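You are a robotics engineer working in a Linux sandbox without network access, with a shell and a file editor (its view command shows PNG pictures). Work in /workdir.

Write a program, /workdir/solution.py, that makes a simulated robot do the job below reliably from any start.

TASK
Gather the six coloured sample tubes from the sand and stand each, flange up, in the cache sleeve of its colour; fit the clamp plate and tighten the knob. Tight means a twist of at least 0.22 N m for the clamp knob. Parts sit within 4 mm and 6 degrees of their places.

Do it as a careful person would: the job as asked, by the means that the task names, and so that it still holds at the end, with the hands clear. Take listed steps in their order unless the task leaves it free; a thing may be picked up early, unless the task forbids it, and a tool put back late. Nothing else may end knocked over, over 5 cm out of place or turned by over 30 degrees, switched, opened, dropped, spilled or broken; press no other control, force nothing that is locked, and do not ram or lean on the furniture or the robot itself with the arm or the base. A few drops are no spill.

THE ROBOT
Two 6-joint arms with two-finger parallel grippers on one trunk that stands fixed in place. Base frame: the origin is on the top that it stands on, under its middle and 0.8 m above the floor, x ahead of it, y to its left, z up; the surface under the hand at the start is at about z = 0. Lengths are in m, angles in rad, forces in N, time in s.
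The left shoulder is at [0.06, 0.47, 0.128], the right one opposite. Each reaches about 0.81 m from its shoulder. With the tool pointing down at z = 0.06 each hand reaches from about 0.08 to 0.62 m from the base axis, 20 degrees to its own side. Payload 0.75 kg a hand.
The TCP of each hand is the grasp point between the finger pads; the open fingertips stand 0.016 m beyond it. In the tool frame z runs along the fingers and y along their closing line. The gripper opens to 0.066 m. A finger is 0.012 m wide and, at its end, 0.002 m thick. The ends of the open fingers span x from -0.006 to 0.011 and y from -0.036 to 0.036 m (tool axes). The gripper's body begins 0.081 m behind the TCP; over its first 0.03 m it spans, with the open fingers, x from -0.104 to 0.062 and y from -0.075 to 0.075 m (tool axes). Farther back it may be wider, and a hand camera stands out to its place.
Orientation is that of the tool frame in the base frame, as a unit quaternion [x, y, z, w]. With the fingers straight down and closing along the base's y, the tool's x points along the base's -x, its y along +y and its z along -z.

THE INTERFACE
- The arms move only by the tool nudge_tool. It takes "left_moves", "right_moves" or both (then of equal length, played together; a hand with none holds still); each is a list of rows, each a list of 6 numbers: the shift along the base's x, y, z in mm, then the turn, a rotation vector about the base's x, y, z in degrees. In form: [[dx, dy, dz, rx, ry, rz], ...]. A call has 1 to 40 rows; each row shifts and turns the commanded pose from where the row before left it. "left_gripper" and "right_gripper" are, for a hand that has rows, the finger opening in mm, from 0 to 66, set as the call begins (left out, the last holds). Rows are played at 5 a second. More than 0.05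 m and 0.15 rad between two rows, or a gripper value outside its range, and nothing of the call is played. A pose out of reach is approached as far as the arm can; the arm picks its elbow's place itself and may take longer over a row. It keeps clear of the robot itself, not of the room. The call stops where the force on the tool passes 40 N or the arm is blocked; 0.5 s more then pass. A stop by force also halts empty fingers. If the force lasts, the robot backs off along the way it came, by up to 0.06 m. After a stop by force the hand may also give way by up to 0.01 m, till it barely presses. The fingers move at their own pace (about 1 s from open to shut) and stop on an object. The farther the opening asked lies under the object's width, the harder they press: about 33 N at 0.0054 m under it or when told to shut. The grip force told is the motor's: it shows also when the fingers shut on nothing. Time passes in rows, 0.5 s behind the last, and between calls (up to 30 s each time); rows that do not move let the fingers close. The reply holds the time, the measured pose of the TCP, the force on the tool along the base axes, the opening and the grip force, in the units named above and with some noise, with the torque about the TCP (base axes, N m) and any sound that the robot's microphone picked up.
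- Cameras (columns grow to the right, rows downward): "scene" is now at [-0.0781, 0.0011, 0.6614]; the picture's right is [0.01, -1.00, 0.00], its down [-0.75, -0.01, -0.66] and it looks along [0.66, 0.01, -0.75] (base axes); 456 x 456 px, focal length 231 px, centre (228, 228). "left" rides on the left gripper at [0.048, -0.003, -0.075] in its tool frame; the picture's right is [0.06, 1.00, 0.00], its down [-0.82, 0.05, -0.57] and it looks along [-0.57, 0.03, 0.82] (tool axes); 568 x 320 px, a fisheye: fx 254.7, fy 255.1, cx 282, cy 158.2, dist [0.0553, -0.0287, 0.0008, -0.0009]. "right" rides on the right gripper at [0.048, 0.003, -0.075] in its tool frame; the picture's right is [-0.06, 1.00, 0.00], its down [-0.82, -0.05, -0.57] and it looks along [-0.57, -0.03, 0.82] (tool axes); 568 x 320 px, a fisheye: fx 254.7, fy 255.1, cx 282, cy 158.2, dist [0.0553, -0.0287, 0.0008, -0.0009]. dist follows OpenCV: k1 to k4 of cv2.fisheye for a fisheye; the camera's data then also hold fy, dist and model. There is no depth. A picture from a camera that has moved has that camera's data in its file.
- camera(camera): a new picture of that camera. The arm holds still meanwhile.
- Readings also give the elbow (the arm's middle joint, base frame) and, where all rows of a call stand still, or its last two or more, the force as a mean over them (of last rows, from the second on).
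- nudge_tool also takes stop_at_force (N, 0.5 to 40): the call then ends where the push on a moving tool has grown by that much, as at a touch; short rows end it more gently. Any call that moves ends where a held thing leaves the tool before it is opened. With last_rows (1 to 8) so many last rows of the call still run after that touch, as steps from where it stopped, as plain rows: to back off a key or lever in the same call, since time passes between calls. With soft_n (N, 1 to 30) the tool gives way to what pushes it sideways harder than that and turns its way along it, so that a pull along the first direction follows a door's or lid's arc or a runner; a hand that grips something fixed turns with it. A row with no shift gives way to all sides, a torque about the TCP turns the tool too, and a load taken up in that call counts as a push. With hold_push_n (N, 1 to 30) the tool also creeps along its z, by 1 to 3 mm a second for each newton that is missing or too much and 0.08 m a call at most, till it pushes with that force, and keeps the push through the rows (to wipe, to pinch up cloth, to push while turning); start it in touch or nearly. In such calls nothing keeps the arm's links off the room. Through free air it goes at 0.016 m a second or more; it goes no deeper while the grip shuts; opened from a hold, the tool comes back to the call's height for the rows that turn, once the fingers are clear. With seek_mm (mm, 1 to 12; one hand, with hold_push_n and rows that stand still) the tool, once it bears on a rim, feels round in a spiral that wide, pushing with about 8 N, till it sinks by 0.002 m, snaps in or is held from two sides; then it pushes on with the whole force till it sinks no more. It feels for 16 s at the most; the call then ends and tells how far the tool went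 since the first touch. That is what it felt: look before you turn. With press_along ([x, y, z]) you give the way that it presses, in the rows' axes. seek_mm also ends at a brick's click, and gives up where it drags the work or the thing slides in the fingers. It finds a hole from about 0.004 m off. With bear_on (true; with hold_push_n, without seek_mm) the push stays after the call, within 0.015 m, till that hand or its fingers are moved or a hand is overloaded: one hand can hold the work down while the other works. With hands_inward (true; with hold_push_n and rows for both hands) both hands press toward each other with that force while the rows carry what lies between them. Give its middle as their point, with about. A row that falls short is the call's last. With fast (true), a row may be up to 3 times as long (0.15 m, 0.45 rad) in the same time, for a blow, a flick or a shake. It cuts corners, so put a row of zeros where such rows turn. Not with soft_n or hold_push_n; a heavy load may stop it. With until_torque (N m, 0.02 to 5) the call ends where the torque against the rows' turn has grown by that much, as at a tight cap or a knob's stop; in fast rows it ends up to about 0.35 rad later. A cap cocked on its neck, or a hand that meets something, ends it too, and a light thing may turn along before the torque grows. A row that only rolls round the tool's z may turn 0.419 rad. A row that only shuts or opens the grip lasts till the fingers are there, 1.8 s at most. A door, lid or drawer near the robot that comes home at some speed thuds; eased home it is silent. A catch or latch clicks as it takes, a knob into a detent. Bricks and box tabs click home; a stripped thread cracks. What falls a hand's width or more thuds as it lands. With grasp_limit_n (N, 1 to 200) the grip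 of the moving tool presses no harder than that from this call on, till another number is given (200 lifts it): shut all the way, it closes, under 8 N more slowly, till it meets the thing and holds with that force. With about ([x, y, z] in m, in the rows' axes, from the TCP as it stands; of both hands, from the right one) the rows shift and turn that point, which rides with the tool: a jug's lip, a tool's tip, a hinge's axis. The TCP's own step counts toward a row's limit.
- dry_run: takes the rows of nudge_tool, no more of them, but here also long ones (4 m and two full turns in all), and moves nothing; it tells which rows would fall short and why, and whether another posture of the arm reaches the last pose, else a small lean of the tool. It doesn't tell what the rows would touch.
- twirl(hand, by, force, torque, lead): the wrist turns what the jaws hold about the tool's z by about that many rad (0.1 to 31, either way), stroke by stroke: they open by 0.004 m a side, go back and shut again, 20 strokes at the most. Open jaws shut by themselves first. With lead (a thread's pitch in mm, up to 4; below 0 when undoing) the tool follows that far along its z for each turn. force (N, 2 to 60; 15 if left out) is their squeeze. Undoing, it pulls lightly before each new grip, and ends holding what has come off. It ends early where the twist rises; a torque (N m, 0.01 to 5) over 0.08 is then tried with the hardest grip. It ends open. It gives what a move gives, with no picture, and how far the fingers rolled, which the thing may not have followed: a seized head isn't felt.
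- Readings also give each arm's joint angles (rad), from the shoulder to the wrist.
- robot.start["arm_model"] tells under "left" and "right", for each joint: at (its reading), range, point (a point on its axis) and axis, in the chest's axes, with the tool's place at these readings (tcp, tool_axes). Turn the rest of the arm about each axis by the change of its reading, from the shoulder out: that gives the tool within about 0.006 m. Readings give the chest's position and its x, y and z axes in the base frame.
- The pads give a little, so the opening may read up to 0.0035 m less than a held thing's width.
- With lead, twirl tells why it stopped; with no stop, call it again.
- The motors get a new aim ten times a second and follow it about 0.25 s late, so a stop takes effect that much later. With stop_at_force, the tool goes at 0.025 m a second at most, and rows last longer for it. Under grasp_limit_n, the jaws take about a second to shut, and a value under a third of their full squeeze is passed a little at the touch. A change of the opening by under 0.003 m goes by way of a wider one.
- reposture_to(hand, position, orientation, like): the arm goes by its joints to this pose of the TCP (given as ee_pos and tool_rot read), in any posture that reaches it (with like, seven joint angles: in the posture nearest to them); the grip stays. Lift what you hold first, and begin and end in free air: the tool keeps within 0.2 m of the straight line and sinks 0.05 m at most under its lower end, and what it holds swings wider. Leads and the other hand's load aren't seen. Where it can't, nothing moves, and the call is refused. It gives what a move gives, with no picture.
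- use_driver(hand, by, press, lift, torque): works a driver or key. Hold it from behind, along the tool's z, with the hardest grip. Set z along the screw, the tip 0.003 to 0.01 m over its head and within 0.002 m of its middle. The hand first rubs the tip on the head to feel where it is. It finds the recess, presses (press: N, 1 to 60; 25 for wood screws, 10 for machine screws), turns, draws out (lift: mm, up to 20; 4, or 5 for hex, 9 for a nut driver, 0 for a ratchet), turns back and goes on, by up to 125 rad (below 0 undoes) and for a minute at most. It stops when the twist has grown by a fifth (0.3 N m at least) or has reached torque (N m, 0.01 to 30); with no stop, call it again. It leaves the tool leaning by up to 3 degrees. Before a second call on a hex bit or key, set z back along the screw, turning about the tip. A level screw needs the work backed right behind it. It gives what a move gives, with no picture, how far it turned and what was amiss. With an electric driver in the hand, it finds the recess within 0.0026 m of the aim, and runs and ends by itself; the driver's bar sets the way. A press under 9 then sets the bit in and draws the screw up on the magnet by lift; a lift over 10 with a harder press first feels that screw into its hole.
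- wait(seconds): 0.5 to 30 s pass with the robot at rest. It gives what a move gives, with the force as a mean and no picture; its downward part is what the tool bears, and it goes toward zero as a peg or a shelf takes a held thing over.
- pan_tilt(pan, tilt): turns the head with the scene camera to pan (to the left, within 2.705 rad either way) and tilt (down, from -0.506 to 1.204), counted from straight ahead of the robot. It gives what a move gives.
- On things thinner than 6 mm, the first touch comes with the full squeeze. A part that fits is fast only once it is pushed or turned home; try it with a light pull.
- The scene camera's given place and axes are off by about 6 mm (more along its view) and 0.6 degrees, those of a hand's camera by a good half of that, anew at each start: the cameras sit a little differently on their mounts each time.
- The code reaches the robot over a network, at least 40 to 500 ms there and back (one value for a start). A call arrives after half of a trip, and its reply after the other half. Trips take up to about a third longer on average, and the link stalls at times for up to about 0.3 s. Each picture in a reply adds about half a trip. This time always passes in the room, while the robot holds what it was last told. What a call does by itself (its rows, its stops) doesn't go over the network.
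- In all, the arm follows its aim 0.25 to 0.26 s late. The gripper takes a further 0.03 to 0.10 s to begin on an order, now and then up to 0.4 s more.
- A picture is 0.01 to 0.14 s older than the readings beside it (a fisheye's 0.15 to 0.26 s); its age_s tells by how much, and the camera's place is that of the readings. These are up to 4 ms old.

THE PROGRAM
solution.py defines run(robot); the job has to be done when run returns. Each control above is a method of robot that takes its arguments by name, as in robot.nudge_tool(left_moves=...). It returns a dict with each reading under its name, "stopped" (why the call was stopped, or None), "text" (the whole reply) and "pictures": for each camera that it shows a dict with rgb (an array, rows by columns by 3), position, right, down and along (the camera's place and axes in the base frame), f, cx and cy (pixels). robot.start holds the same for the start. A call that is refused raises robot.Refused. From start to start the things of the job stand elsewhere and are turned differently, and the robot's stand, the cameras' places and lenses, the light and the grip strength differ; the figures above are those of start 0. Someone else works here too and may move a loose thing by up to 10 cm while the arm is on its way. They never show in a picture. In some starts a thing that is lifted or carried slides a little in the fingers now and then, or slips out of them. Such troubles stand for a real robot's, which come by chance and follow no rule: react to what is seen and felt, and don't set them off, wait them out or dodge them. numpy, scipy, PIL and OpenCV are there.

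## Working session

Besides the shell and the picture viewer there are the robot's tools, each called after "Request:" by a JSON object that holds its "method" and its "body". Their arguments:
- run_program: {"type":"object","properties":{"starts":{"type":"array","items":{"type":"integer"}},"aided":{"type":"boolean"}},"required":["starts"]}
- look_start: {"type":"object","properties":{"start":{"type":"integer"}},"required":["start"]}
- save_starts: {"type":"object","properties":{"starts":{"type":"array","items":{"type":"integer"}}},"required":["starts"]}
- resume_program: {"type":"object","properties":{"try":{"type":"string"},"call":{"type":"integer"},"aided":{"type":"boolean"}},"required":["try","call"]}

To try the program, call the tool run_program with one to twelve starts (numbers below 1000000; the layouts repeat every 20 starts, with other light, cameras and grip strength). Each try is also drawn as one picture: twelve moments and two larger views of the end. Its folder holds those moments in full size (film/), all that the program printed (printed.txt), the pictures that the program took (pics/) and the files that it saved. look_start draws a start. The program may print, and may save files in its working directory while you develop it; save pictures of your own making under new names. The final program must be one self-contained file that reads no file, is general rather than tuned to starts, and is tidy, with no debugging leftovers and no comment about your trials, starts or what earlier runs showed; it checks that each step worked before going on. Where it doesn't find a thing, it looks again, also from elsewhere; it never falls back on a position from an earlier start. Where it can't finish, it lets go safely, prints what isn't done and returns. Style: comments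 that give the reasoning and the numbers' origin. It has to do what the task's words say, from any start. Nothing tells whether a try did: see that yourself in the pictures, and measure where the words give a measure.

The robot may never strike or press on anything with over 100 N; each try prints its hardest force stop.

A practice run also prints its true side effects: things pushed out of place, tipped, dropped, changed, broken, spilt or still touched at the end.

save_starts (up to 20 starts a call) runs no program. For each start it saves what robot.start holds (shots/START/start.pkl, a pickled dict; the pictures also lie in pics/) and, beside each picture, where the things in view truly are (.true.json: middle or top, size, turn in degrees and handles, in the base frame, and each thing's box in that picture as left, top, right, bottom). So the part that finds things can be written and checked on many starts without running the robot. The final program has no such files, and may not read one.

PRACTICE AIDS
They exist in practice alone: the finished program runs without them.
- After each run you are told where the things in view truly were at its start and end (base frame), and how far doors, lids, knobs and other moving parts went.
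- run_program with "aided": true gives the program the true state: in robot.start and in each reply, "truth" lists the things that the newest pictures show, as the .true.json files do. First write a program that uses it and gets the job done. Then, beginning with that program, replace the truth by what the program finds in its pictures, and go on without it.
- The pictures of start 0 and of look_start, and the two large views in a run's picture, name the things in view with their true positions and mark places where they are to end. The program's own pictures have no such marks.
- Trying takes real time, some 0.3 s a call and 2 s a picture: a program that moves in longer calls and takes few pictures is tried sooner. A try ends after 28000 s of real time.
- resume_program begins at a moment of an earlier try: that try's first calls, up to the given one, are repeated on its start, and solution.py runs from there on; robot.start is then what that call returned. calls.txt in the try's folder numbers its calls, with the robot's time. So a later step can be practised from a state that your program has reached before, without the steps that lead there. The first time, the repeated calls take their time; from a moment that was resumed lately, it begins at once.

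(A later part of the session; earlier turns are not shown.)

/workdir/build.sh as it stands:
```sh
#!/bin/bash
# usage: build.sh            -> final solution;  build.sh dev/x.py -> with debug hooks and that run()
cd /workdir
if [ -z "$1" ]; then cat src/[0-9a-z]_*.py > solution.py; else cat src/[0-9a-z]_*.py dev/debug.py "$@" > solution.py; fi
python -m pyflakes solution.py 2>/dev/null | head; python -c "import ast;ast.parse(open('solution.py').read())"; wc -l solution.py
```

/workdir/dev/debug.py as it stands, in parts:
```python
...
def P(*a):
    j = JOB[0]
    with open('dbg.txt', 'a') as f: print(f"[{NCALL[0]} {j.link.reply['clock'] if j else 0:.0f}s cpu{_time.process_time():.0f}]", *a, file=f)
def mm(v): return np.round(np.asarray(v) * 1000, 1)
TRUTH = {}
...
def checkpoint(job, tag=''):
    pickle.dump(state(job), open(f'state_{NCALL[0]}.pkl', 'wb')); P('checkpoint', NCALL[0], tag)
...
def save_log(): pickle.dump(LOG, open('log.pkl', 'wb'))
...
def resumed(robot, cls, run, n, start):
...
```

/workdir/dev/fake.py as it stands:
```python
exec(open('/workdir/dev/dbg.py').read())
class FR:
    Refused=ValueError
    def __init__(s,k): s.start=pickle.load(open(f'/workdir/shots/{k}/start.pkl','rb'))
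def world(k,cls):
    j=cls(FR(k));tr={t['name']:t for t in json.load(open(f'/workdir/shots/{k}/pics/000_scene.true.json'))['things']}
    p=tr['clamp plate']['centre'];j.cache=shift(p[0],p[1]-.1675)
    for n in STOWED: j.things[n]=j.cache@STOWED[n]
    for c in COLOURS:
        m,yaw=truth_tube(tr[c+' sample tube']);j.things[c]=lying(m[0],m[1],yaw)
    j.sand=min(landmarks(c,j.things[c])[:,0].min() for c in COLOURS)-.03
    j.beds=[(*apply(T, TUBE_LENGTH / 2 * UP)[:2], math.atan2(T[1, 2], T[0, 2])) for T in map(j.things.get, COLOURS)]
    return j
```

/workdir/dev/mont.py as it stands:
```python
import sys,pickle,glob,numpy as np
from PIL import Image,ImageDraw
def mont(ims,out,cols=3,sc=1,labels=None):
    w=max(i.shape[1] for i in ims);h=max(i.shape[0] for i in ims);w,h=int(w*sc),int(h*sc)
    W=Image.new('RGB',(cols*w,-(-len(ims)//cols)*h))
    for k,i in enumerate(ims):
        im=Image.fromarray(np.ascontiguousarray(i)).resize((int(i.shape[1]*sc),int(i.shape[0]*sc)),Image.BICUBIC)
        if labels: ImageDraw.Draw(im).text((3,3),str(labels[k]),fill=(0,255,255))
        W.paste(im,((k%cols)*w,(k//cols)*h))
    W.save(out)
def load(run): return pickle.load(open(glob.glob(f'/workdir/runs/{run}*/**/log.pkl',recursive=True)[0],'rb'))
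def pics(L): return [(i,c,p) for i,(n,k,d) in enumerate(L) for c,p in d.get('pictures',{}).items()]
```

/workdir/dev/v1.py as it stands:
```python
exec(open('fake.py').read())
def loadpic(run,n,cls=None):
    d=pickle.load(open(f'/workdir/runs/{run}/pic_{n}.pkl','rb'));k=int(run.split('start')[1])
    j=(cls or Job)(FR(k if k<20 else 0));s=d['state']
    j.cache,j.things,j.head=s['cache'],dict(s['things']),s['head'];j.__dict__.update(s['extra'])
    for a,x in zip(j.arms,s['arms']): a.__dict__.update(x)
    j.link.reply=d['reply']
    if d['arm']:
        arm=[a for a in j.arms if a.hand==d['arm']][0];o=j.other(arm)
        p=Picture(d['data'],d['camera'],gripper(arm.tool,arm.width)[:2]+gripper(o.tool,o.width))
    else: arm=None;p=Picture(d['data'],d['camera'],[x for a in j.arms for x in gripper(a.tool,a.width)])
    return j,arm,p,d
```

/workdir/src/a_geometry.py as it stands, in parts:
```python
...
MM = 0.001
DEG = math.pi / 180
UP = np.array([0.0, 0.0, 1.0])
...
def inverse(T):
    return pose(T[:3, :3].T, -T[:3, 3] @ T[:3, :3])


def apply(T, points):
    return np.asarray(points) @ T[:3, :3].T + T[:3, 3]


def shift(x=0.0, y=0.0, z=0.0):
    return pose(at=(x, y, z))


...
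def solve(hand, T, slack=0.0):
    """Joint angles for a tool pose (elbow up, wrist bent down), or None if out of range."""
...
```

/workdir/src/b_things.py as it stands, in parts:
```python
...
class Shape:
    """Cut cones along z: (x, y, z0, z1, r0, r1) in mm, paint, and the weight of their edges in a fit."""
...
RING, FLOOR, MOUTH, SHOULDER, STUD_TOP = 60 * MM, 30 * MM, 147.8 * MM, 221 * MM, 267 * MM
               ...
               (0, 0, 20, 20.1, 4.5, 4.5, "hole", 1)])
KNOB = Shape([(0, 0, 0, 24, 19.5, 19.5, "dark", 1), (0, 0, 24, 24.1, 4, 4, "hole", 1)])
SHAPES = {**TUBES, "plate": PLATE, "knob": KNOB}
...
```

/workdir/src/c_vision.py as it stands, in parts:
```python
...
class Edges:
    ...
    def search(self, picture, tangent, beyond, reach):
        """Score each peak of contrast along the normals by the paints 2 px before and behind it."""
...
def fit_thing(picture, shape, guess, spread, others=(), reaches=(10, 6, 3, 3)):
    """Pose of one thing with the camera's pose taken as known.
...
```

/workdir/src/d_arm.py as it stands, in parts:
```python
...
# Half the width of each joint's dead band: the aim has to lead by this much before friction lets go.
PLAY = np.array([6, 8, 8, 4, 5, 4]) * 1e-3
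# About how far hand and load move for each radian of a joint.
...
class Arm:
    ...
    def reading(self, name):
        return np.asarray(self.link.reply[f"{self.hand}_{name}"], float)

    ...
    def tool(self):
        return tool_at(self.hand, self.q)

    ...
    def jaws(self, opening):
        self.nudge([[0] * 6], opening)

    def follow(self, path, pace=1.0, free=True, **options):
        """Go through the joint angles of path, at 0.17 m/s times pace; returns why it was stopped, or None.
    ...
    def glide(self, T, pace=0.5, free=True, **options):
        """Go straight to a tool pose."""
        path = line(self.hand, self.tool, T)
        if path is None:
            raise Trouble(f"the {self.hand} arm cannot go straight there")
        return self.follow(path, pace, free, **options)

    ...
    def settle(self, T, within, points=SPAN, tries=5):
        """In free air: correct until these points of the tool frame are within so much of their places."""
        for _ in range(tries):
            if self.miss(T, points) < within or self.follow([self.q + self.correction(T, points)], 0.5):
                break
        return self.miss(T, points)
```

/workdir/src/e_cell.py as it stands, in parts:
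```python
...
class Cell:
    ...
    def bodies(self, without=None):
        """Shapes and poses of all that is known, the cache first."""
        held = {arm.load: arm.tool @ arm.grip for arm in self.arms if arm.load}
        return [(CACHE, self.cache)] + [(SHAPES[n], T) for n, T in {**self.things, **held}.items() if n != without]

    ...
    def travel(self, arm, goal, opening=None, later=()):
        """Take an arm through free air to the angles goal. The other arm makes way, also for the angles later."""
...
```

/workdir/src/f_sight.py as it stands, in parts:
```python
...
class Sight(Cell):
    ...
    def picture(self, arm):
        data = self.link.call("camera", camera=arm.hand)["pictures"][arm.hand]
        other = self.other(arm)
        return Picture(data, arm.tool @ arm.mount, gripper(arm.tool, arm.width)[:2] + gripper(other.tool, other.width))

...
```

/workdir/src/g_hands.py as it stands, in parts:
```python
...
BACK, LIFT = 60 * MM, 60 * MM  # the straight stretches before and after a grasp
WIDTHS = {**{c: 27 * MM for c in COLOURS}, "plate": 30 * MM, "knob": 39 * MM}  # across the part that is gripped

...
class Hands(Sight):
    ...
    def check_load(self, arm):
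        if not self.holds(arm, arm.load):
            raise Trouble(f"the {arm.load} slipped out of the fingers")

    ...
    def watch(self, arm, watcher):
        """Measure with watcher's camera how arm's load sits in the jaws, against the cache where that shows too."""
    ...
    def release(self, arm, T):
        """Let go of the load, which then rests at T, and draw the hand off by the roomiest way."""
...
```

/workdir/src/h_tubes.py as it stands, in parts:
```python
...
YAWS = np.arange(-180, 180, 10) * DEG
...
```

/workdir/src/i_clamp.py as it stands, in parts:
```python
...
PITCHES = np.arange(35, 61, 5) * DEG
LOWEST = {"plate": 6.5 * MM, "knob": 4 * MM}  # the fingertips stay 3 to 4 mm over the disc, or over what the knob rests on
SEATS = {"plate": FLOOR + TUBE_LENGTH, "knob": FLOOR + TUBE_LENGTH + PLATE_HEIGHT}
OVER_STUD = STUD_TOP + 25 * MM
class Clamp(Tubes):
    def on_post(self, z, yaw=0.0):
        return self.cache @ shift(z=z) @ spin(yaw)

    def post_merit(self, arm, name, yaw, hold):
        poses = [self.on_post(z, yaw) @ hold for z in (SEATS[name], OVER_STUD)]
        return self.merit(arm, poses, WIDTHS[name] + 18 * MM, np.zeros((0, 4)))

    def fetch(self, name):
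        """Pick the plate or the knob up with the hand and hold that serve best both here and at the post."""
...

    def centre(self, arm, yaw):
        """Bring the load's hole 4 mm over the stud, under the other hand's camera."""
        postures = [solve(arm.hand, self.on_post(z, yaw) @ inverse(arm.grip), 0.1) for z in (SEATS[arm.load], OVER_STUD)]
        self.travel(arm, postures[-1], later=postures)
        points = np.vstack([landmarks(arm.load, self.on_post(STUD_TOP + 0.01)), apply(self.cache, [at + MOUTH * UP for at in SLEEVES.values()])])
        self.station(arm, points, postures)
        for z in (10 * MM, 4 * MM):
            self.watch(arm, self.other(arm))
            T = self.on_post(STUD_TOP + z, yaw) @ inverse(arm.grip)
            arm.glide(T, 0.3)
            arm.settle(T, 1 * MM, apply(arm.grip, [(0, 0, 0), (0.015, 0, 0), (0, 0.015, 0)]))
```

View /workdir/v/a.png

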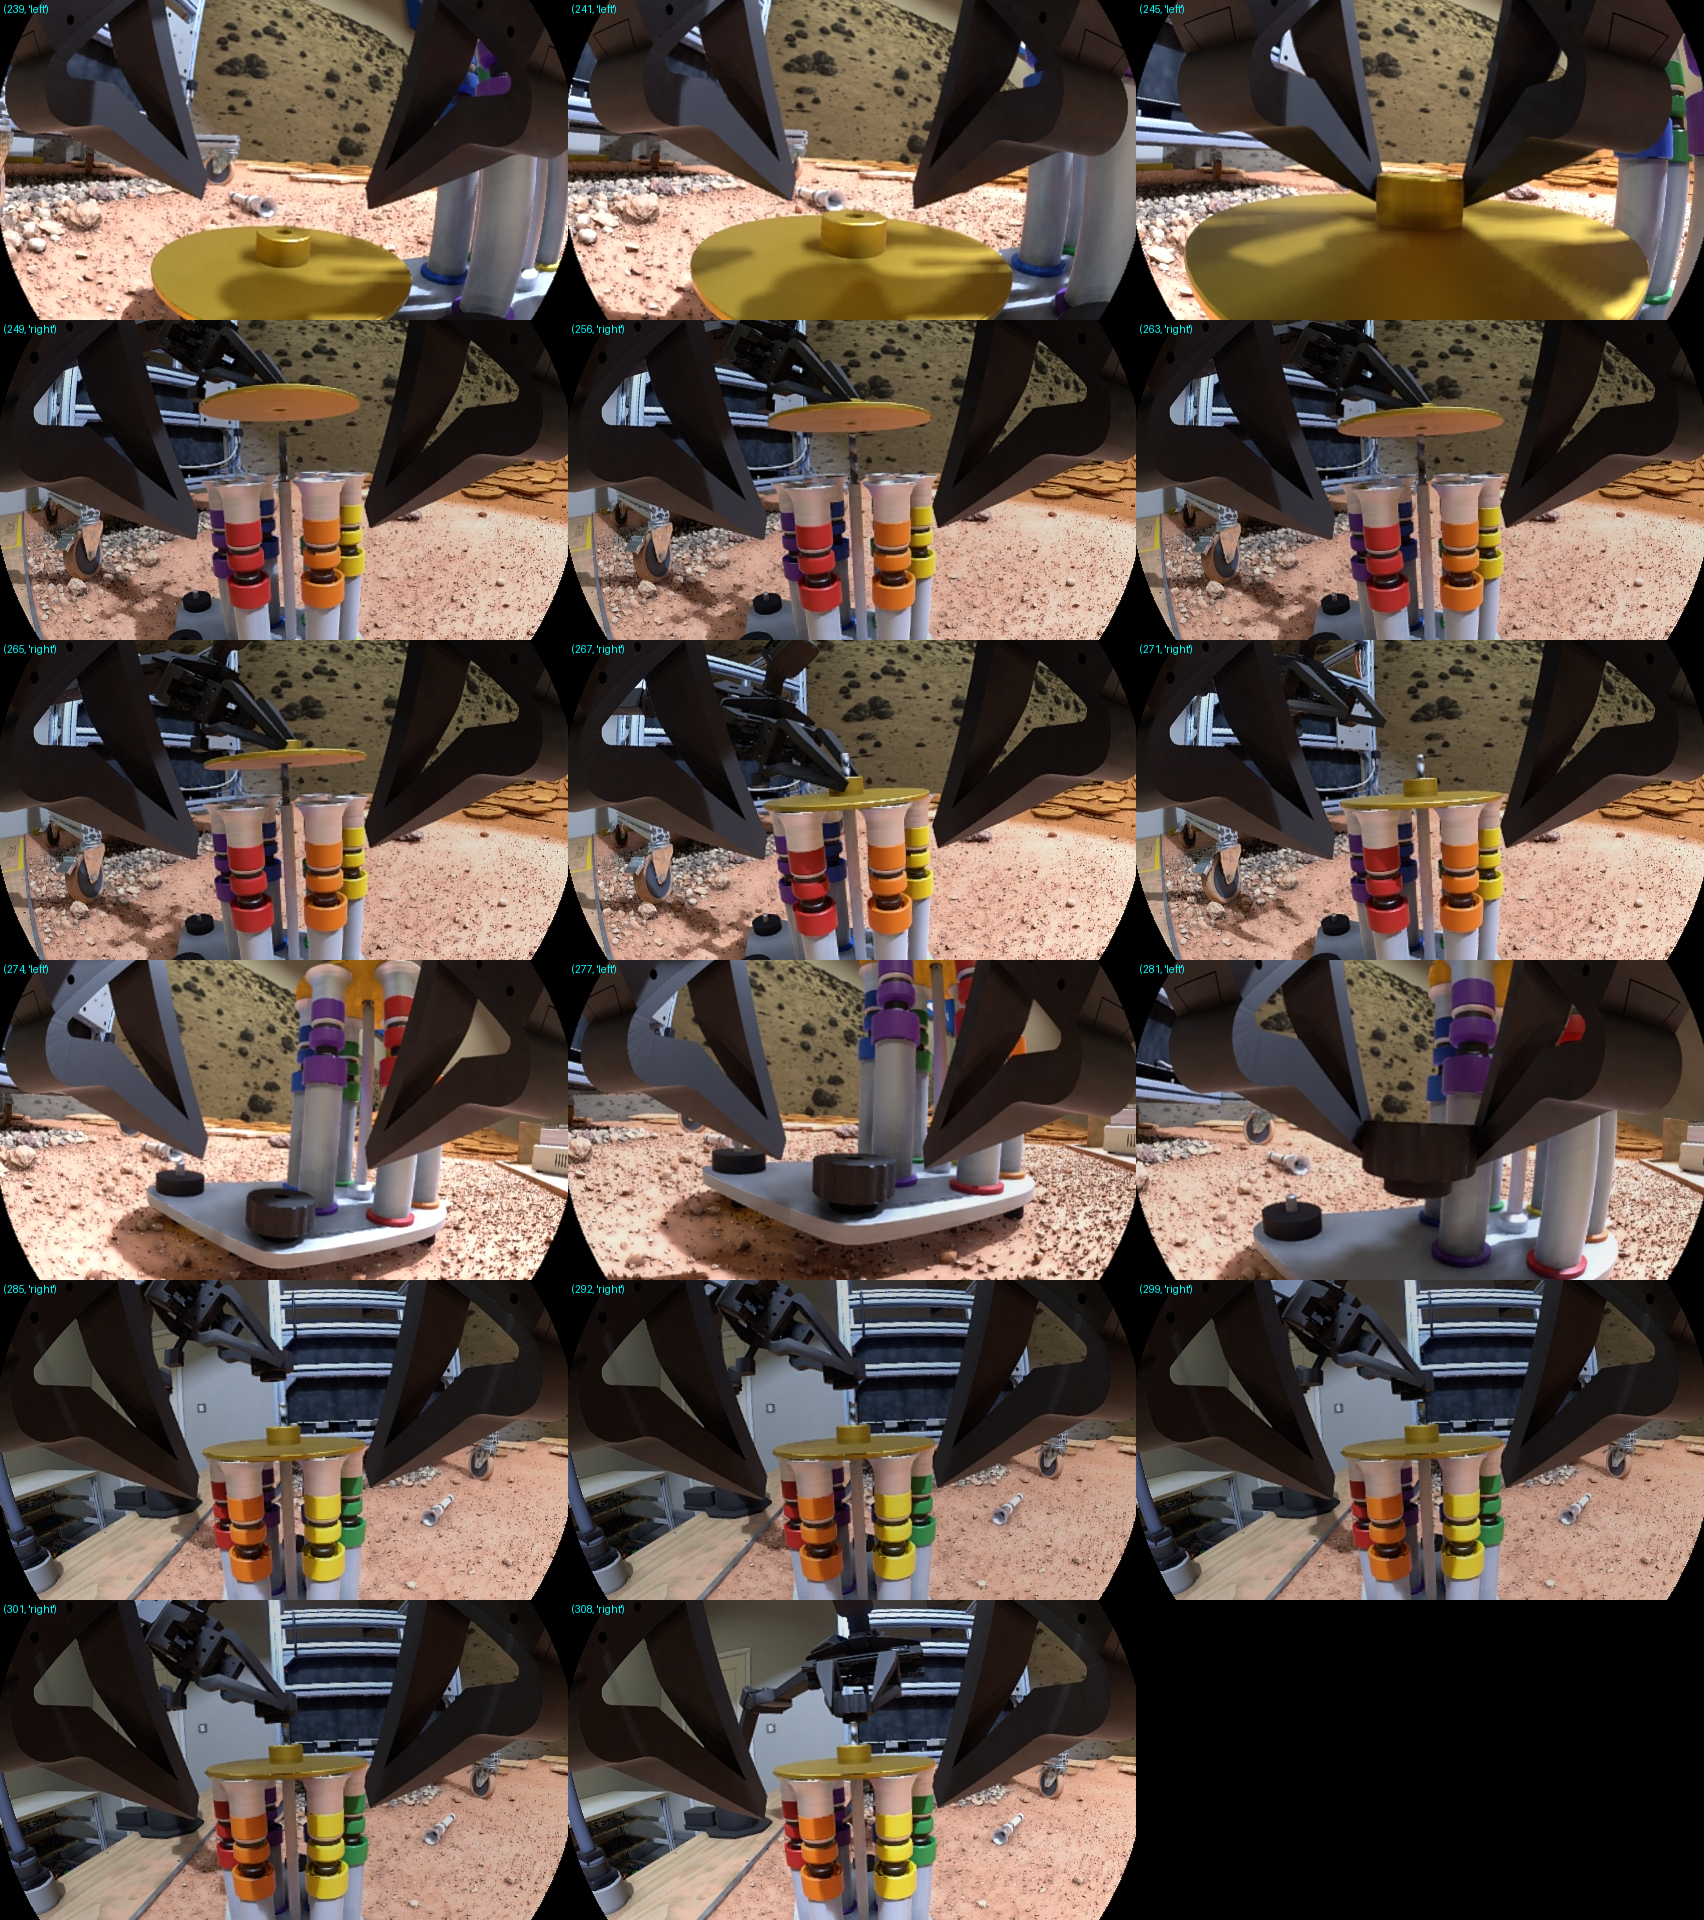

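```bash
cd /workdir && grep -E "^\[(25[0-9]|26[0-2]|28[6-9]|29[0-8]) .*follow" runs/014_start3/dbg.txt | sed 's/cpu[0-9]*//; s/follow left to \[[^]]*\]//; s/ w .* sag/ sag/' | cut -c1-170; cd dev; cat > v6.py <<'E'
exec(open('v1.py').read())
ims=[]
for n,box in ((277,(200,40,380,150)),(281,(200,60,380,190)),(271,(220,130,350,220)),(263,(220,160,350,250))):
    j,arm,p,d=loadpic('014_start3',n)
    ims.append(((p.rgb[box[1]:box[3],box[0]:box[2]]**.5)*255).astype(np.uint8)[::-1,::-1])
mont(ims,'/workdir/v/a.png',cols=2,sc=4.5)
E
python v6.py
```

```text
[250 750s ]   d [ -1  -9  62  39 -47 -51] e [-3  9 -1 -9  0  0] mm [ 3.4  1.  -6.1] sag [ 1 27 18 -4  2 -5]
[251 752s ]   d [ 4 -9 -2  3  2  1] e [ 1  6  0 -3  1  5] mm [ 0.5 -0.6 -3.8] sag [ 2 30 19 -5  2 -3]
[252 753s ]   d [-1 -5 -2  1  0  0] e [ 1  3 -9  0  5  1] mm [-0.  -0.8  1.5] sag [ 2 31 15 -4  2 -3]
[253 755s ]   d [-1  0  3  0  2  1] e [ 1  0  6 -5  0 -1] mm [-0.6  0.3 -3. ] sag [ 2 31 19 -5  3 -4]
[254 756s ]   d [ 0 -1 -4  2 -3  1] e [-1 -1 -5 -5  1  1] mm [0.9 0.6 1.8] sag [ 2 30 17 -6  3 -4]
[255 758s ]   d [1 2 2 2 1 1] e [ 2 -2 -5 -2  8  6] mm [-1.8 -0.2  2.2] sag [ 3 28 16 -6  5 -3]
[257 762s ]   d [ -3  -3  33  25 -32 -27] e [  0   3  -7 -13   1   8] mm [ 2.   0.6 -0.4] sag [  2  29  14 -10   3  -1]
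[258 763s ]   d [ 3 -2  1  2  2  1] e [ 4  2  1  1  3 -3] mm [-2.3 -1.9 -1.5] sag [ 6 31 14 -9  4 -2]
[259 765s ]   d [-5 -1 -1  0 -1  1] e [-4 -1  1  2 -8 -3] mm [2.8 1.3 0.9] sag [ 3 31 13 -9  2 -2]
[260 766s ]   d [ 4 -1  3  1  4  0] e [ 3  1  7 -1  0  0] mm [-1.7 -0.8 -3.8] sag [  5  32  17 -10   3  -2]
[261 768s ]   d [-3 -2 -5  1 -3  0] e [-6  1  0  3  1  0] mm [ 2.6  2.1 -0.4] sag [ 1 33 17 -9  3 -2]
[262 770s ]   d [5 0 0 1 1 0] e [ 6  0  0  0 -3  0] mm [-2.2 -2.5 -0.1] sag [ 5 33 17 -9  3 -2]
[286 847s ]   d [  2 -28  95 -13 -52  57] e [ 3  9  8  3 -8  1] mm [-0.5 -3.7 -8.4] sag [ 1 23 19  7 -1  3]
[287 849s ]   d [ -3 -12  -3  -3   5   0] e [ -2  -2 -10  -4   4   1] mm [1.2 2.  4.8] sag [-1 20 16  5  0  3]
[288 851s ]   d [3 6 3 2 0 0] e [ 4 -5  3  3  2 -3] mm [-2.6 -0.7  1.2] sag [ 2 18 17  6  0  3]
[289 852s ]   d [-5  3 -1 -1 -4  0] e [-4 -1  1 -1 -1  0] mm [2.1 1.8 0.7] sag [-1 17 17  6  0  3]
[290 854s ]   d [4 0 0 1 0 0] e [ 5  2 -2  1  5 -2] mm [-2.3 -1.4 -0.4] sag [ 2 17 17  6  0  3]
[291 856s ]   d [-4  1 -1 -1 -2  0] e [-5 -3 -6 -1  0  0] mm [2.1 2.  3.7] sag [-1 16 14  5 -1  3]
[293 859s ]   d [  5  -7  44  -4 -19  24] e [ 4  2 10 -6 -4  2] mm [-1.3 -1.8 -3.8] sag [ 2 19 18  3 -1  2]
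[294 861s ]   d [-3 -4 -3 -1  0  0] e [-4  4  6 -3 -3  7] mm [ 2.6  0.9 -4. ] sag [-1 24 19  2 -1  3]
[295 863s ]   d [ 5 -6 -2  1  1 -1] e [ 4  1  2  1 -1  5] mm [-2.  -2.  -1.4] sag [ 2 25 19  3 -1  4]
[296 864s ]   d [-4 -2 -1 -1  0 -1] e [-5  2  3 -1 -3  4] mm [ 2.4  1.1 -1.7] sag [-2 27 20  3 -1  5]
[297 866s ]   d [ 4 -3  0  1  1 -2] e [ 5  1  0  1  0 -1] mm [-2.1 -2.1 -0.9] sag [ 2 27 20  3 -2  4]
[298 868s ]   d [-5 -1  0 -1  0 -1] e [-2  1  0  1  2 -1] mm [ 1.  1. -1.] sag [ 0 28 20  4 -2  4]
```

View /workdir/v/a.png

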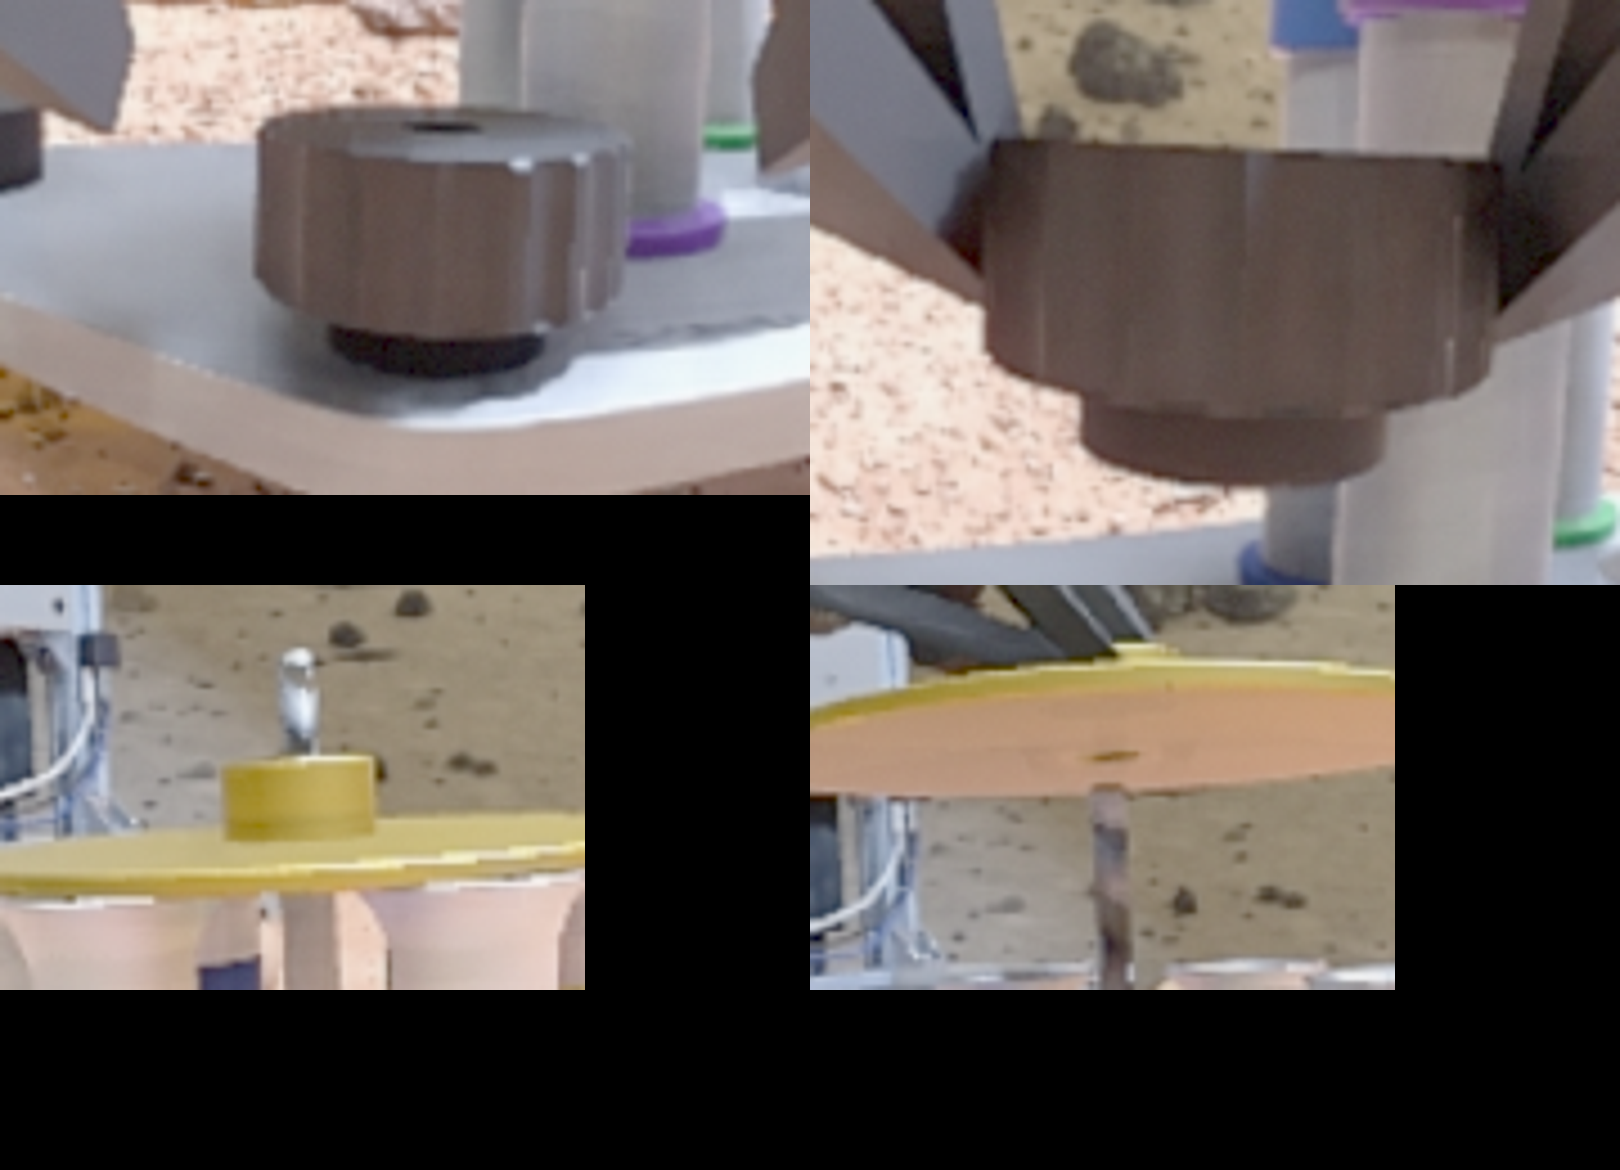

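```bash
cd /workdir/dev && cat > a1.py <<'E'
import re,glob,numpy as np
np.set_printoptions(precision=1,suppress=True,linewidth=200)
for f in sorted(glob.glob('../runs/01[34]_*/dbg.txt')):
  for hand in ('left','right'):
    D=[];E=[]
    for l in open(f):
        m=re.search(r'follow %s to .* d \[(.*?)\] e \[(.*?)\]'%hand,l)
        if m: D.append(np.array(m[1].split(),float));E.append(np.array(m[2].split(),float))
    D,E=np.array(D),np.array(E)
    small=np.abs(D).max(1)<20
    out=[];out2=[]
    for k in range(6):
        s=small&(np.abs(D[:,k])>=2);b=~small&(np.abs(D[:,k])>=20)&(np.abs(E[:,k])<25)
        x=E[s,k]*np.sign(D[s,k]);y=E[b,k]*np.sign(D[b,k])
        out.append(f"{x.mean():4.1f}±{x.std():3.1f}" if len(x)>2 else '   -    ');out2.append(f"{y.mean():4.1f}±{y.std():3.1f}" if len(y)>2 else '   -    ')
    print(f[8:19],hand[0],small.sum(),'small',*out,'| big',*out2)
E
python a1.py; cat > v7.py <<'E'
exec(open('v1.py').read())
for rb,zb,rh in ((12,8,20),(12,8,19.5),(12.5,8,19.5),(12,7,19.5),(12,9,19.5),(13,8,19.5)):
  K=Shape([(0,0,0,zb,rb,rb,'dark',1),(0,0,zb,24,rh,rh,'dark',1),(0,0,24,24.1,4,4,'hole',1)]);o=[]
  for n in (274,277,281):
    j,arm,p,d=loadpic('014_start3',n)
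    T=j.things['knob'] if 'knob' in j.things else arm.tool@arm.grip
    f=fit_thing(p,K,T,[.005,.005,.003,.01,.01,1e-5],j.bodies('knob'));t=np.array(d['truth']['clamp knob']['centre'])
    o.append((round(float(f.share[0]),2),((apply(f.bodies[0][1],.012*UP)-t)*1000).round(1)))
  print(rb,zb,rh,*o)
print(j.cache[:3,3],d['truth']['sample cache'])
E
python v7.py
```

```text
013_start10 l 12 small -0.2±1.3 -1.2±2.2  4.3±2.9  1.3±7.1  3.5±3.9 -1.2±2.1 | big  0.5±2.3 -1.0±7.8 -0.7±3.9 -2.6±4.2  1.2±4.6 -0.1±4.4
013_start10 r 7 small    -     -1.2±1.2  2.2±2.5  1.6±1.5 -2.3±0.5  1.5±2.6 | big  0.5±2.2  1.4±5.5 -0.8±3.6 -2.1±4.2  0.9±3.5 -0.2±3.8
013_start11 l 16 small  1.4±1.5 -2.3±1.9  1.5±3.7  2.3±2.9  1.8±3.6  0.0±3.9 | big  0.1±2.4 -1.3±7.7 -1.8±5.8 -2.9±4.6  0.9±5.5 -1.3±4.3
013_start11 r 15 small  2.0±1.7 -2.6±1.8  1.4±3.0 -4.1±2.9  2.1±2.4 -2.8±2.4 | big  0.8±2.4  1.1±7.1 -1.2±5.0 -2.8±6.3  0.4±4.3 -1.0±4.7
013_start3/ l 16 small  3.3±1.3 -1.2±2.0  2.2±3.6 -1.1±3.4  3.0±2.9  0.0±2.8 | big  2.2±2.6  0.5±5.6  0.4±3.7 -2.7±4.4  0.3±3.2 -0.1±3.7
013_start3/ r 22 small  1.8±1.3 -0.5±2.4  4.1±4.3 -2.1±3.0  1.1±3.5 -2.1±2.3 | big  1.2±2.7 -0.7±6.8  0.7±5.3 -4.1±6.7 -0.3±4.4 -3.6±6.0
013_start4/ l 15 small    -     -1.6±2.3  2.5±3.6 -1.1±2.6  2.2±4.4 -1.6±3.7 | big -0.2±2.7  1.0±6.1 -0.4±5.0 -3.0±4.8  1.6±3.7 -1.8±4.0
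013_start4/ r 9 small  2.0±1.2 -1.8±1.0  2.6±3.0  2.0±2.6  1.0±3.7 -1.2±1.5 | big  0.4±2.0  0.8±5.6  0.1±4.0 -1.4±6.6  1.1±3.3 -1.6±5.0
014_start3/ l 22 small  3.8±1.6 -3.1±3.6  2.2±4.8 -1.2±4.1  0.1±2.1  5.7±5.2 | big  2.4±1.9 -5.9±8.8 -0.8±6.5 -5.2±6.0  3.5±4.5  1.8±7.9
014_start3/ r 0 small    -        -        -        -        -        -     | big  2.3±3.1  6.3±5.7  7.7±8.2 -9.7±8.6    -     -6.7±8.3
12 8 20 (0.56, array([-15.2,  -2.9,   2.5])) (0.64, array([-5.6, -2.6,  0.5])) (0.67, array([-5.4, -2.1,  0.4]))
12 8 19.5 (0.65, array([-7.1, -2.2,  0.7])) (0.61, array([-6.9, -2.3,  0.8])) (0.61, array([-6.5, -1.8,  0.5]))
12.5 8 19.5 (0.56, array([-15.1,  -2.5,   2.6])) (0.57, array([-5.8, -2.2,  0.6])) (0.56, array([-5. , -1.8,  0.6]))
12 7 19.5 (0.53, array([-15.4,  -2.3,   2.6])) (0.61, array([-5.4, -2.4,  0.6])) (0.66, array([-5.4, -2. ,  0.6]))
12 9 19.5 (0.63, array([-7.5, -2.2,  0.8])) (0.55, array([-8.8, -2.1,  0.9])) (0.56, array([-5.7, -1.7,  0.6]))
13 8 19.5 (0.56, array([-13.4,  -2.4,   2.1])) (0.54, array([-11.4,  -2.4,   1.1])) (0.55, array([-4.5, -1.4,  0.6]))
[ 0.4533  0.0147 -0.0006] {'name': 'sample cache', 'centre': [0.45, 0.072, 0.134], 'size': [0.282, 0.189, 0.267], 'yaw': -90.0, 'tilt': 0, 'foot_top_z': [0.0, 0.267]}
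```

```bash
cd /workdir && python - <<'E'
p='src/b_things.py';s=open(p).read()
s=s.replace('KNOB = Shape([(0, 0, 0, 24, 19.5, 19.5, "dark", 1), (0','KNOB = Shape([(0, 0, 0, 8, 12, 12, "dark", 1), (0, 0, 8, 24, 20, 20, "dark", 1), (0')
open(p,'w').write(s)
p='src/d_arm.py';s=open(p).read()
s=s.replace('[6, 8, 8, 4, 5, 4]','[4, 9, 5.5, 4, 3, 5]')
open(p,'w').write(s)
p='src/g_hands.py';s=open(p).read()
s=s.replace('"knob": 39 * MM}','"knob": 40 * MM}')
open(p,'w').write(s)
p='src/i_clamp.py';s=open(p).read()
a=s.index('    def centre(')
s=s[:a]+'''    def height(self, arm):
        """How high the load's underside is over the cache's origin."""
        return (inverse(self.cache) @ arm.tool @ arm.grip)[2, 3]

    def thread_on(self, arm, yaw):
        """Lower the load's hole onto the stud; returns whether the stud's rounded tip has gone in."""
        def tool(z, x=0.0, y=0.0):
            return shift(x, y) @ self.on_post(STUD_TOP + z, yaw) @ inverse(arm.grip)

        self.travel(arm, solve(arm.hand, tool(OVER_STUD - STUD_TOP), 0.1))
        self.watch(arm, arm)
        arm.glide(tool(6 * MM), 0.3)
        arm.settle(tool(6 * MM), 1.5 * MM, apply(arm.grip, [(0, 0, 0), (0.015, 0, 0), (0, 0.015, 0)]), 4)
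        self.check_load(arm)
        arm.glide(tool(-12 * MM), 0.15, free=False)
'''
s=s.replace('"knob": 4 * MM','"knob": 6 * MM')
open(p,'w').write(s)
E
cat > dev/x4.py <<'E'
def tr(name):
    t = TRUTH['clamp ' + name]; c = TRUTH.get('sample cache')
    return f"{name} {mm(t['centre'])} tilt {t['tilt']} yaw {t['yaw']}"
def run(robot):
    j = resumed(robot, Job, '013_start3', 236, 3)
    try:
        a = j.fetch('plate')
        yaw = max(YAWS, key=lambda y: j.post_merit(a, 'plate', y, inverse(a.grip)))
        j.thread_on(a, yaw); P(tr('plate'), mm(j.height(a)))
        if j.height(a) > STUD_TOP - .005: return
        a.glide(j.on_post(SEATS['plate'] - .001, yaw) @ inverse(a.grip), .2, free=False); P(tr('plate'), mm(j.height(a)))
        j.release(a, j.on_post(SEATS['plate'])); j.done.add('plate'); j.picture(a); P(tr('plate'), TRUTH['clamp plate']); checkpoint(j, 'plate')
        a = j.fetch('knob'); checkpoint(j)
        yaws = [y for y in np.arange(-180, 180, 2) * DEG if j.post_merit(a, 'knob', y, inverse(a.grip)) > .6]
        j.thread_on(a, yaws[-1]); j.picture(a); P(tr('knob'), mm(j.height(a)), TRUTH['clamp knob'])
        hold = inverse(a.grip); z0 = j.height(a)
        for k in range(14):
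            z = j.height(a) if k == 0 else z
            for y in yaws[-2::-16]:
                a.glide(j.on_post(z - .008 if k == 0 else z - .002, y) @ hold, .4, free=False); P('K', tr('knob'), mm(j.height(a)), a.reading('torque'))
            z = j.height(a)
            if k == 0:
                a.glide(j.on_post(z + .008, y) @ hold, .2, free=False); P('K pull', tr('knob'), mm(j.height(a))); j.picture(a)
                if j.height(a) > z + .004: return
                a.glide(j.on_post(z, y) @ hold, .2, free=False)
            a.jaws(.056); P('K open', tr('knob'))
            a.follow([solve(a.hand, j.on_post(z, y) @ hold) for y in yaws[::5] + yaws[-1:]], 1)
            j.picture(a); a.jaws(0); P('K shut', tr('knob'))
    finally: save_log()
E
./build.sh dev/x4.py
```

```text
1654 solution.py
```

Request:
{"method": "resume_program", "body": {"try": "013_start3", "call": 236, "aided": true}}

```text
start 3: the program crashed; ended at 737 s after 10 calls; force stops 0; side effects: none; picture: runs/015_start3/film.png
truly, at the start (base frame, m): red sample tube middle [0.262, -0.039, 0.016], turned 0.0 degrees; yellow sample tube middle [0.464, -0.33, 0.016], turned 72.0 degrees; green sample tube middle [0.28, 0.184, 0.016], turned -168.0 degrees; blue sample tube middle [0.419, -0.215, 0.016], turned 84.0 degrees; orange sample tube middle [0.369, -0.079, 0.016], turned 36.0 degrees; purple sample tube middle [0.456, 0.32, 0.016], turned -66.0 degrees; clamp plate middle [0.459, 0.182, 0.054], turned -90.0 degrees; clamp knob middle [0.377, 0.102, 0.042], turned -90.0 degrees; crust crumb middle [0.309, 0.232, 0.004], turned 4.0 degrees; crust crumb middle [0.251, 0.197, 0.004], turned -1.0 degrees; crust crumb middle [0.316, 0.143, 0.004], turned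 -83.0 degrees; crust crumb middle [0.338, 0.157, 0.004], turned -90.0 degrees; crust crumb middle [0.353, 0.21, 0.004], turned -29.0 degrees; crust crumb middle [0.255, 0.152, 0.003], turned -69.0 degrees; crust crumb middle [0.322, 0.27, 0.003], turned 74.0 degrees; crust crumb middle [0.389, 0.162, 0.003], turned 42.0 degrees
truly, at the end (base frame, m): red sample tube middle [0.399, 0.015, 0.128], turned 100.0 degrees; yellow sample tube middle [0.488, -0.036, 0.128], turned -153.0 degrees; green sample tube middle [0.519, 0.015, 0.128], turned -19.0 degrees; blue sample tube middle [0.489, 0.067, 0.128], turned -7.0 degrees; orange sample tube middle [0.43, -0.036, 0.128], turned -170.0 degrees; purple sample tube middle [0.428, 0.067, 0.128], turned 11.0 degrees; clamp plate middle [0.483, 0.228, 0.042], turned -93.0 degrees; clamp knob middle [0.378, 0.102, 0.042], turned -90.0 degrees; crust crumb middle [0.432, 0.209, 0.004], turned -28.0 degrees; crust crumb middle [0.433, 0.196, 0.003], turned -45.0 degrees; crust crumb middle [0.344, 0.004, 0.003], turned -38.0 degrees; crust crumb middle [0.323, 0.041, 0.003], turned -72.0 degrees; sample cache middle [0.45, 0.071, 0.134], turned -90.0 degrees; crust crumb middle [0.449, 0.291, 0.003], turned 12.0 degrees; crust crumb middle [0.389, 0.162, 0.003], turned 42.0 degrees; crust crumb middle [0.368, 0.052, 0.003], turned -78.0 degrees
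Traceback (most recent call last):
  File "solution.py", line 1634, in run
    j.thread_on(a, yaw); P(tr('plate'), mm(j.height(a)))
    ~~~~~~~~~~~^^^^^^^^
  File "solution.py", line 1461, in thread_on
    self.travel(arm, solve(arm.hand, tool(OVER_STUD - STUD_TOP), 0.1))
    ~~~~~~~~~~~^^^^^^^^^^^^^^^^^^^^^^^^^^^^^^^^^^^^^^^^^^^^^^^^^^^^^^^
  File "solution.py", line 904, in travel
    raise Trouble(f"the {arm.hand} arm did not get there: {stopped}")
<run_path>.Trouble: the left arm did not get there: stopped in row 10 (left hand): the held thing left the tool; the commanded pose is now the measured one
```

```bash
cd /workdir; cat > dev/s.sh <<'E'
sed 's/grip change/gc/; s/origin in cache/o/; s/truth off/t/; s/ cpu[0-9]*//; s/  */ /g; s/ d \[[^]]*\] e \[[^]]*\]//; s/ sag .*//' /workdir/runs/$1*/dbg.txt | cut -c1-${2:-200}
E
bash dev/s.sh 015 | head -90
```

```text
[236 706s] >> take ['left', 'plate']
[238 720s] follow left to [399. 172. 102.] mm [-0.3 -1.3 1.4] w 66.2 F [ 0.9 -1.9 0.2]
[239 720s] confirm plate True [([0.79], [131.0]), ([0.79], [131.0]), ([0.19], [35.0]), ([0.46], [75.0])] (array([454.2, 180.4, 43. ]), 't [-5.8 -1.5 -1. ] tilt 0 yaw -90.0')
[240 724s] follow left to [420. 175. 88.] mm [-0.8 1. -0.5] w 48.0 F [-0.2 0.3 0. ]
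[241 724s] confirm plate True [([0.75], [145.0]), ([0.74], [141.0]), ([0.14], [23.0]), ([0.4], [72.0])] (array([454.3, 181.4, 43. ]), 't [-5.7 -0.5 -1. ] tilt 0 yaw -90.0')
[242 727s] follow left to [448. 180. 68.] mm [-0.4 -0.6 -0.5] w 48.0 F [0.2 1. 0.1]
[243 728s] jaws left 0 -> 30.9 24.0
[244 731s] follow left to [448. 180. 128.] mm [-1.6 1.7 -6.4] w 30.9 F [-2.2 2.8 -2.7]
[245 731s] watch left plate [([0.62, 0.63], [36.0, 90.0]), ([0.62, 0.63], [36.0, 90.0])] gc [ 0. -0.6 -1.2] [-0. 0.1 0. ] o [ -0.1 168.1 98.1] lean 1.0 t [-6.5 -1.4 -0.4] tilt 1 yaw -92.0
[246 737s] STOPPED nudge_tool stopped in row 10 (left hand): the held thing left the tool; the commanded pose is now the measured one clock: 737.4
left_ee_pos: [0.4682, 0.1988, 0.2319]
left_tool_rot: [-0.173, 0.926, -0.032, 0.335]
left_ft_force: [1.0, -0.4, 2.7]
left_torque: [0.07, 0.08, 0.02]
left_grip_width: 0.0
left_grip_force: 17.6
left_joint angles: [0.785, 0.141, 0.0, 1.531, -0.588, 1.07, 1.337]
left_elbow: [0.131, 0.4009, 0
[246 737s] follow left to [454. 19. 315.] mm [ 10.7 189.1 -90.3] w 0.0 F [ 1. -0.4 2.7]
[246 737s] TROUBLE the left arm did not get there: stopped in row 10 (left hand): the held thing left the tool; the commanded pose is now the measured one
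```

View /workdir/runs/015_start3/film.png

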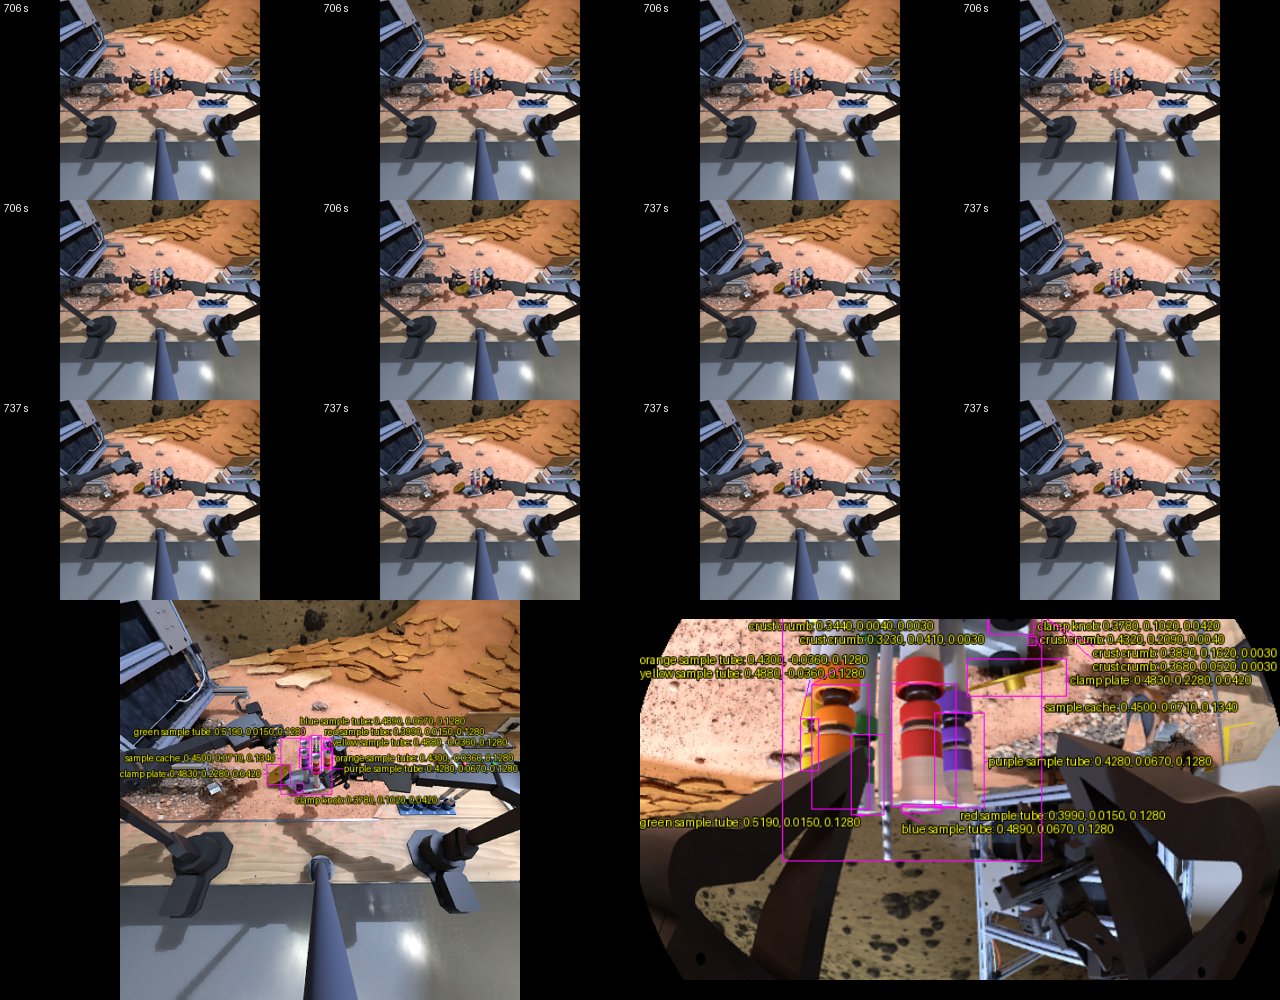

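```bash
cd /workdir/dev && python - <<'E'
from mont import *
for r in ('015_start3','014_start3'):
    L=load(r)
    for i,(n,k,d) in enumerate(L[6:13]):
        t=[t for t in d.get('truth',[]) if t['name']=='clamp plate']
        print(r,i+243,n,len(k.get('left_moves',[])),d['clock'],d['left_grip_width'],t and (t[0]['centre'],t[0]['tilt'],t[0]['yaw']))
L=load('015_start3');print(np.round(L[-1][1]['left_moves'][:12],1));print(L[-1][2]['text'][-400:])
E
```

```text
015_start3 243 nudge_tool 1 728.1 0.0309 ([0.46, 0.182, 0.054], 0, -92.0)
015_start3 244 nudge_tool 12 731.1 0.0309 ([0.458, 0.184, 0.108], 1, -92.0)Traceback (most recent call last):
  File "<stdin>", line 6, in <module>
KeyError: 'clock'
```

Request:
{"method": "resume_program", "body": {"try": "013_start3", "call": 236, "aided": true}}

```text
start 3: the program ran to its end; ended at 828 s after 43 calls; force stops 0; side effects: cache knob is still touched; picture: runs/016_start3/film.png
truly, at the start (base frame, m): red sample tube middle [0.262, -0.039, 0.016], turned 0.0 degrees; yellow sample tube middle [0.464, -0.33, 0.016], turned 72.0 degrees; green sample tube middle [0.28, 0.184, 0.016], turned -168.0 degrees; blue sample tube middle [0.419, -0.215, 0.016], turned 84.0 degrees; orange sample tube middle [0.369, -0.079, 0.016], turned 36.0 degrees; purple sample tube middle [0.456, 0.32, 0.016], turned -66.0 degrees; clamp plate middle [0.459, 0.182, 0.054], turned -90.0 degrees; clamp knob middle [0.377, 0.102, 0.042], turned -90.0 degrees; crust crumb middle [0.309, 0.232, 0.004], turned 4.0 degrees; crust crumb middle [0.251, 0.197, 0.004], turned -1.0 degrees; crust crumb middle [0.316, 0.143, 0.004], turned -83.0 degrees; crust crumb middle [0.338, 0.157, 0.004], turned -90.0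 degrees; crust crumb middle [0.353, 0.21, 0.004], turned -29.0 degrees; crust crumb middle [0.255, 0.152, 0.003], turned -69.0 degrees; crust crumb middle [0.322, 0.27, 0.003], turned 74.0 degrees; crust crumb middle [0.389, 0.162, 0.003], turned 42.0 degrees
truly, at the end (base frame, m): red sample tube middle [0.399, 0.015, 0.128], turned 100.0 degrees; yellow sample tube middle [0.489, -0.037, 0.128], turned -153.0 degrees; green sample tube middle [0.519, 0.015, 0.128], turned -19.0 degrees; blue sample tube middle [0.489, 0.067, 0.128], turned -7.0 degrees; orange sample tube middle [0.43, -0.036, 0.128], turned -170.0 degrees; purple sample tube middle [0.428, 0.068, 0.128], turned 11.0 degrees; clamp plate middle [0.46, 0.015, 0.235], turned -180.0 degrees; clamp knob middle [0.459, 0.021, 0.288], turned -147.0 degrees; tube cap middle [0.284, -0.548, 0.195], turned -80.0 degrees; sample cache middle [0.45, 0.071, 0.134], turned -90.0 degrees; tube cap middle [0.284, -0.614, 0.195], turned -105.0 degrees; sample tube middle [0.284, -0.548, 0.103], turned -80.0 degrees; flat pebble middle [0.479, -0.11, 0.008], turned -107.0 degrees; pebble middle [0.594, 0.051, 0.003], turned -104.0 degrees; crust crumb middle [0.255, -0.191, 0.004], turned -71.0 degrees; crust crumb middle [0.269, -0.163, 0.004], turned -37.0 degrees
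```

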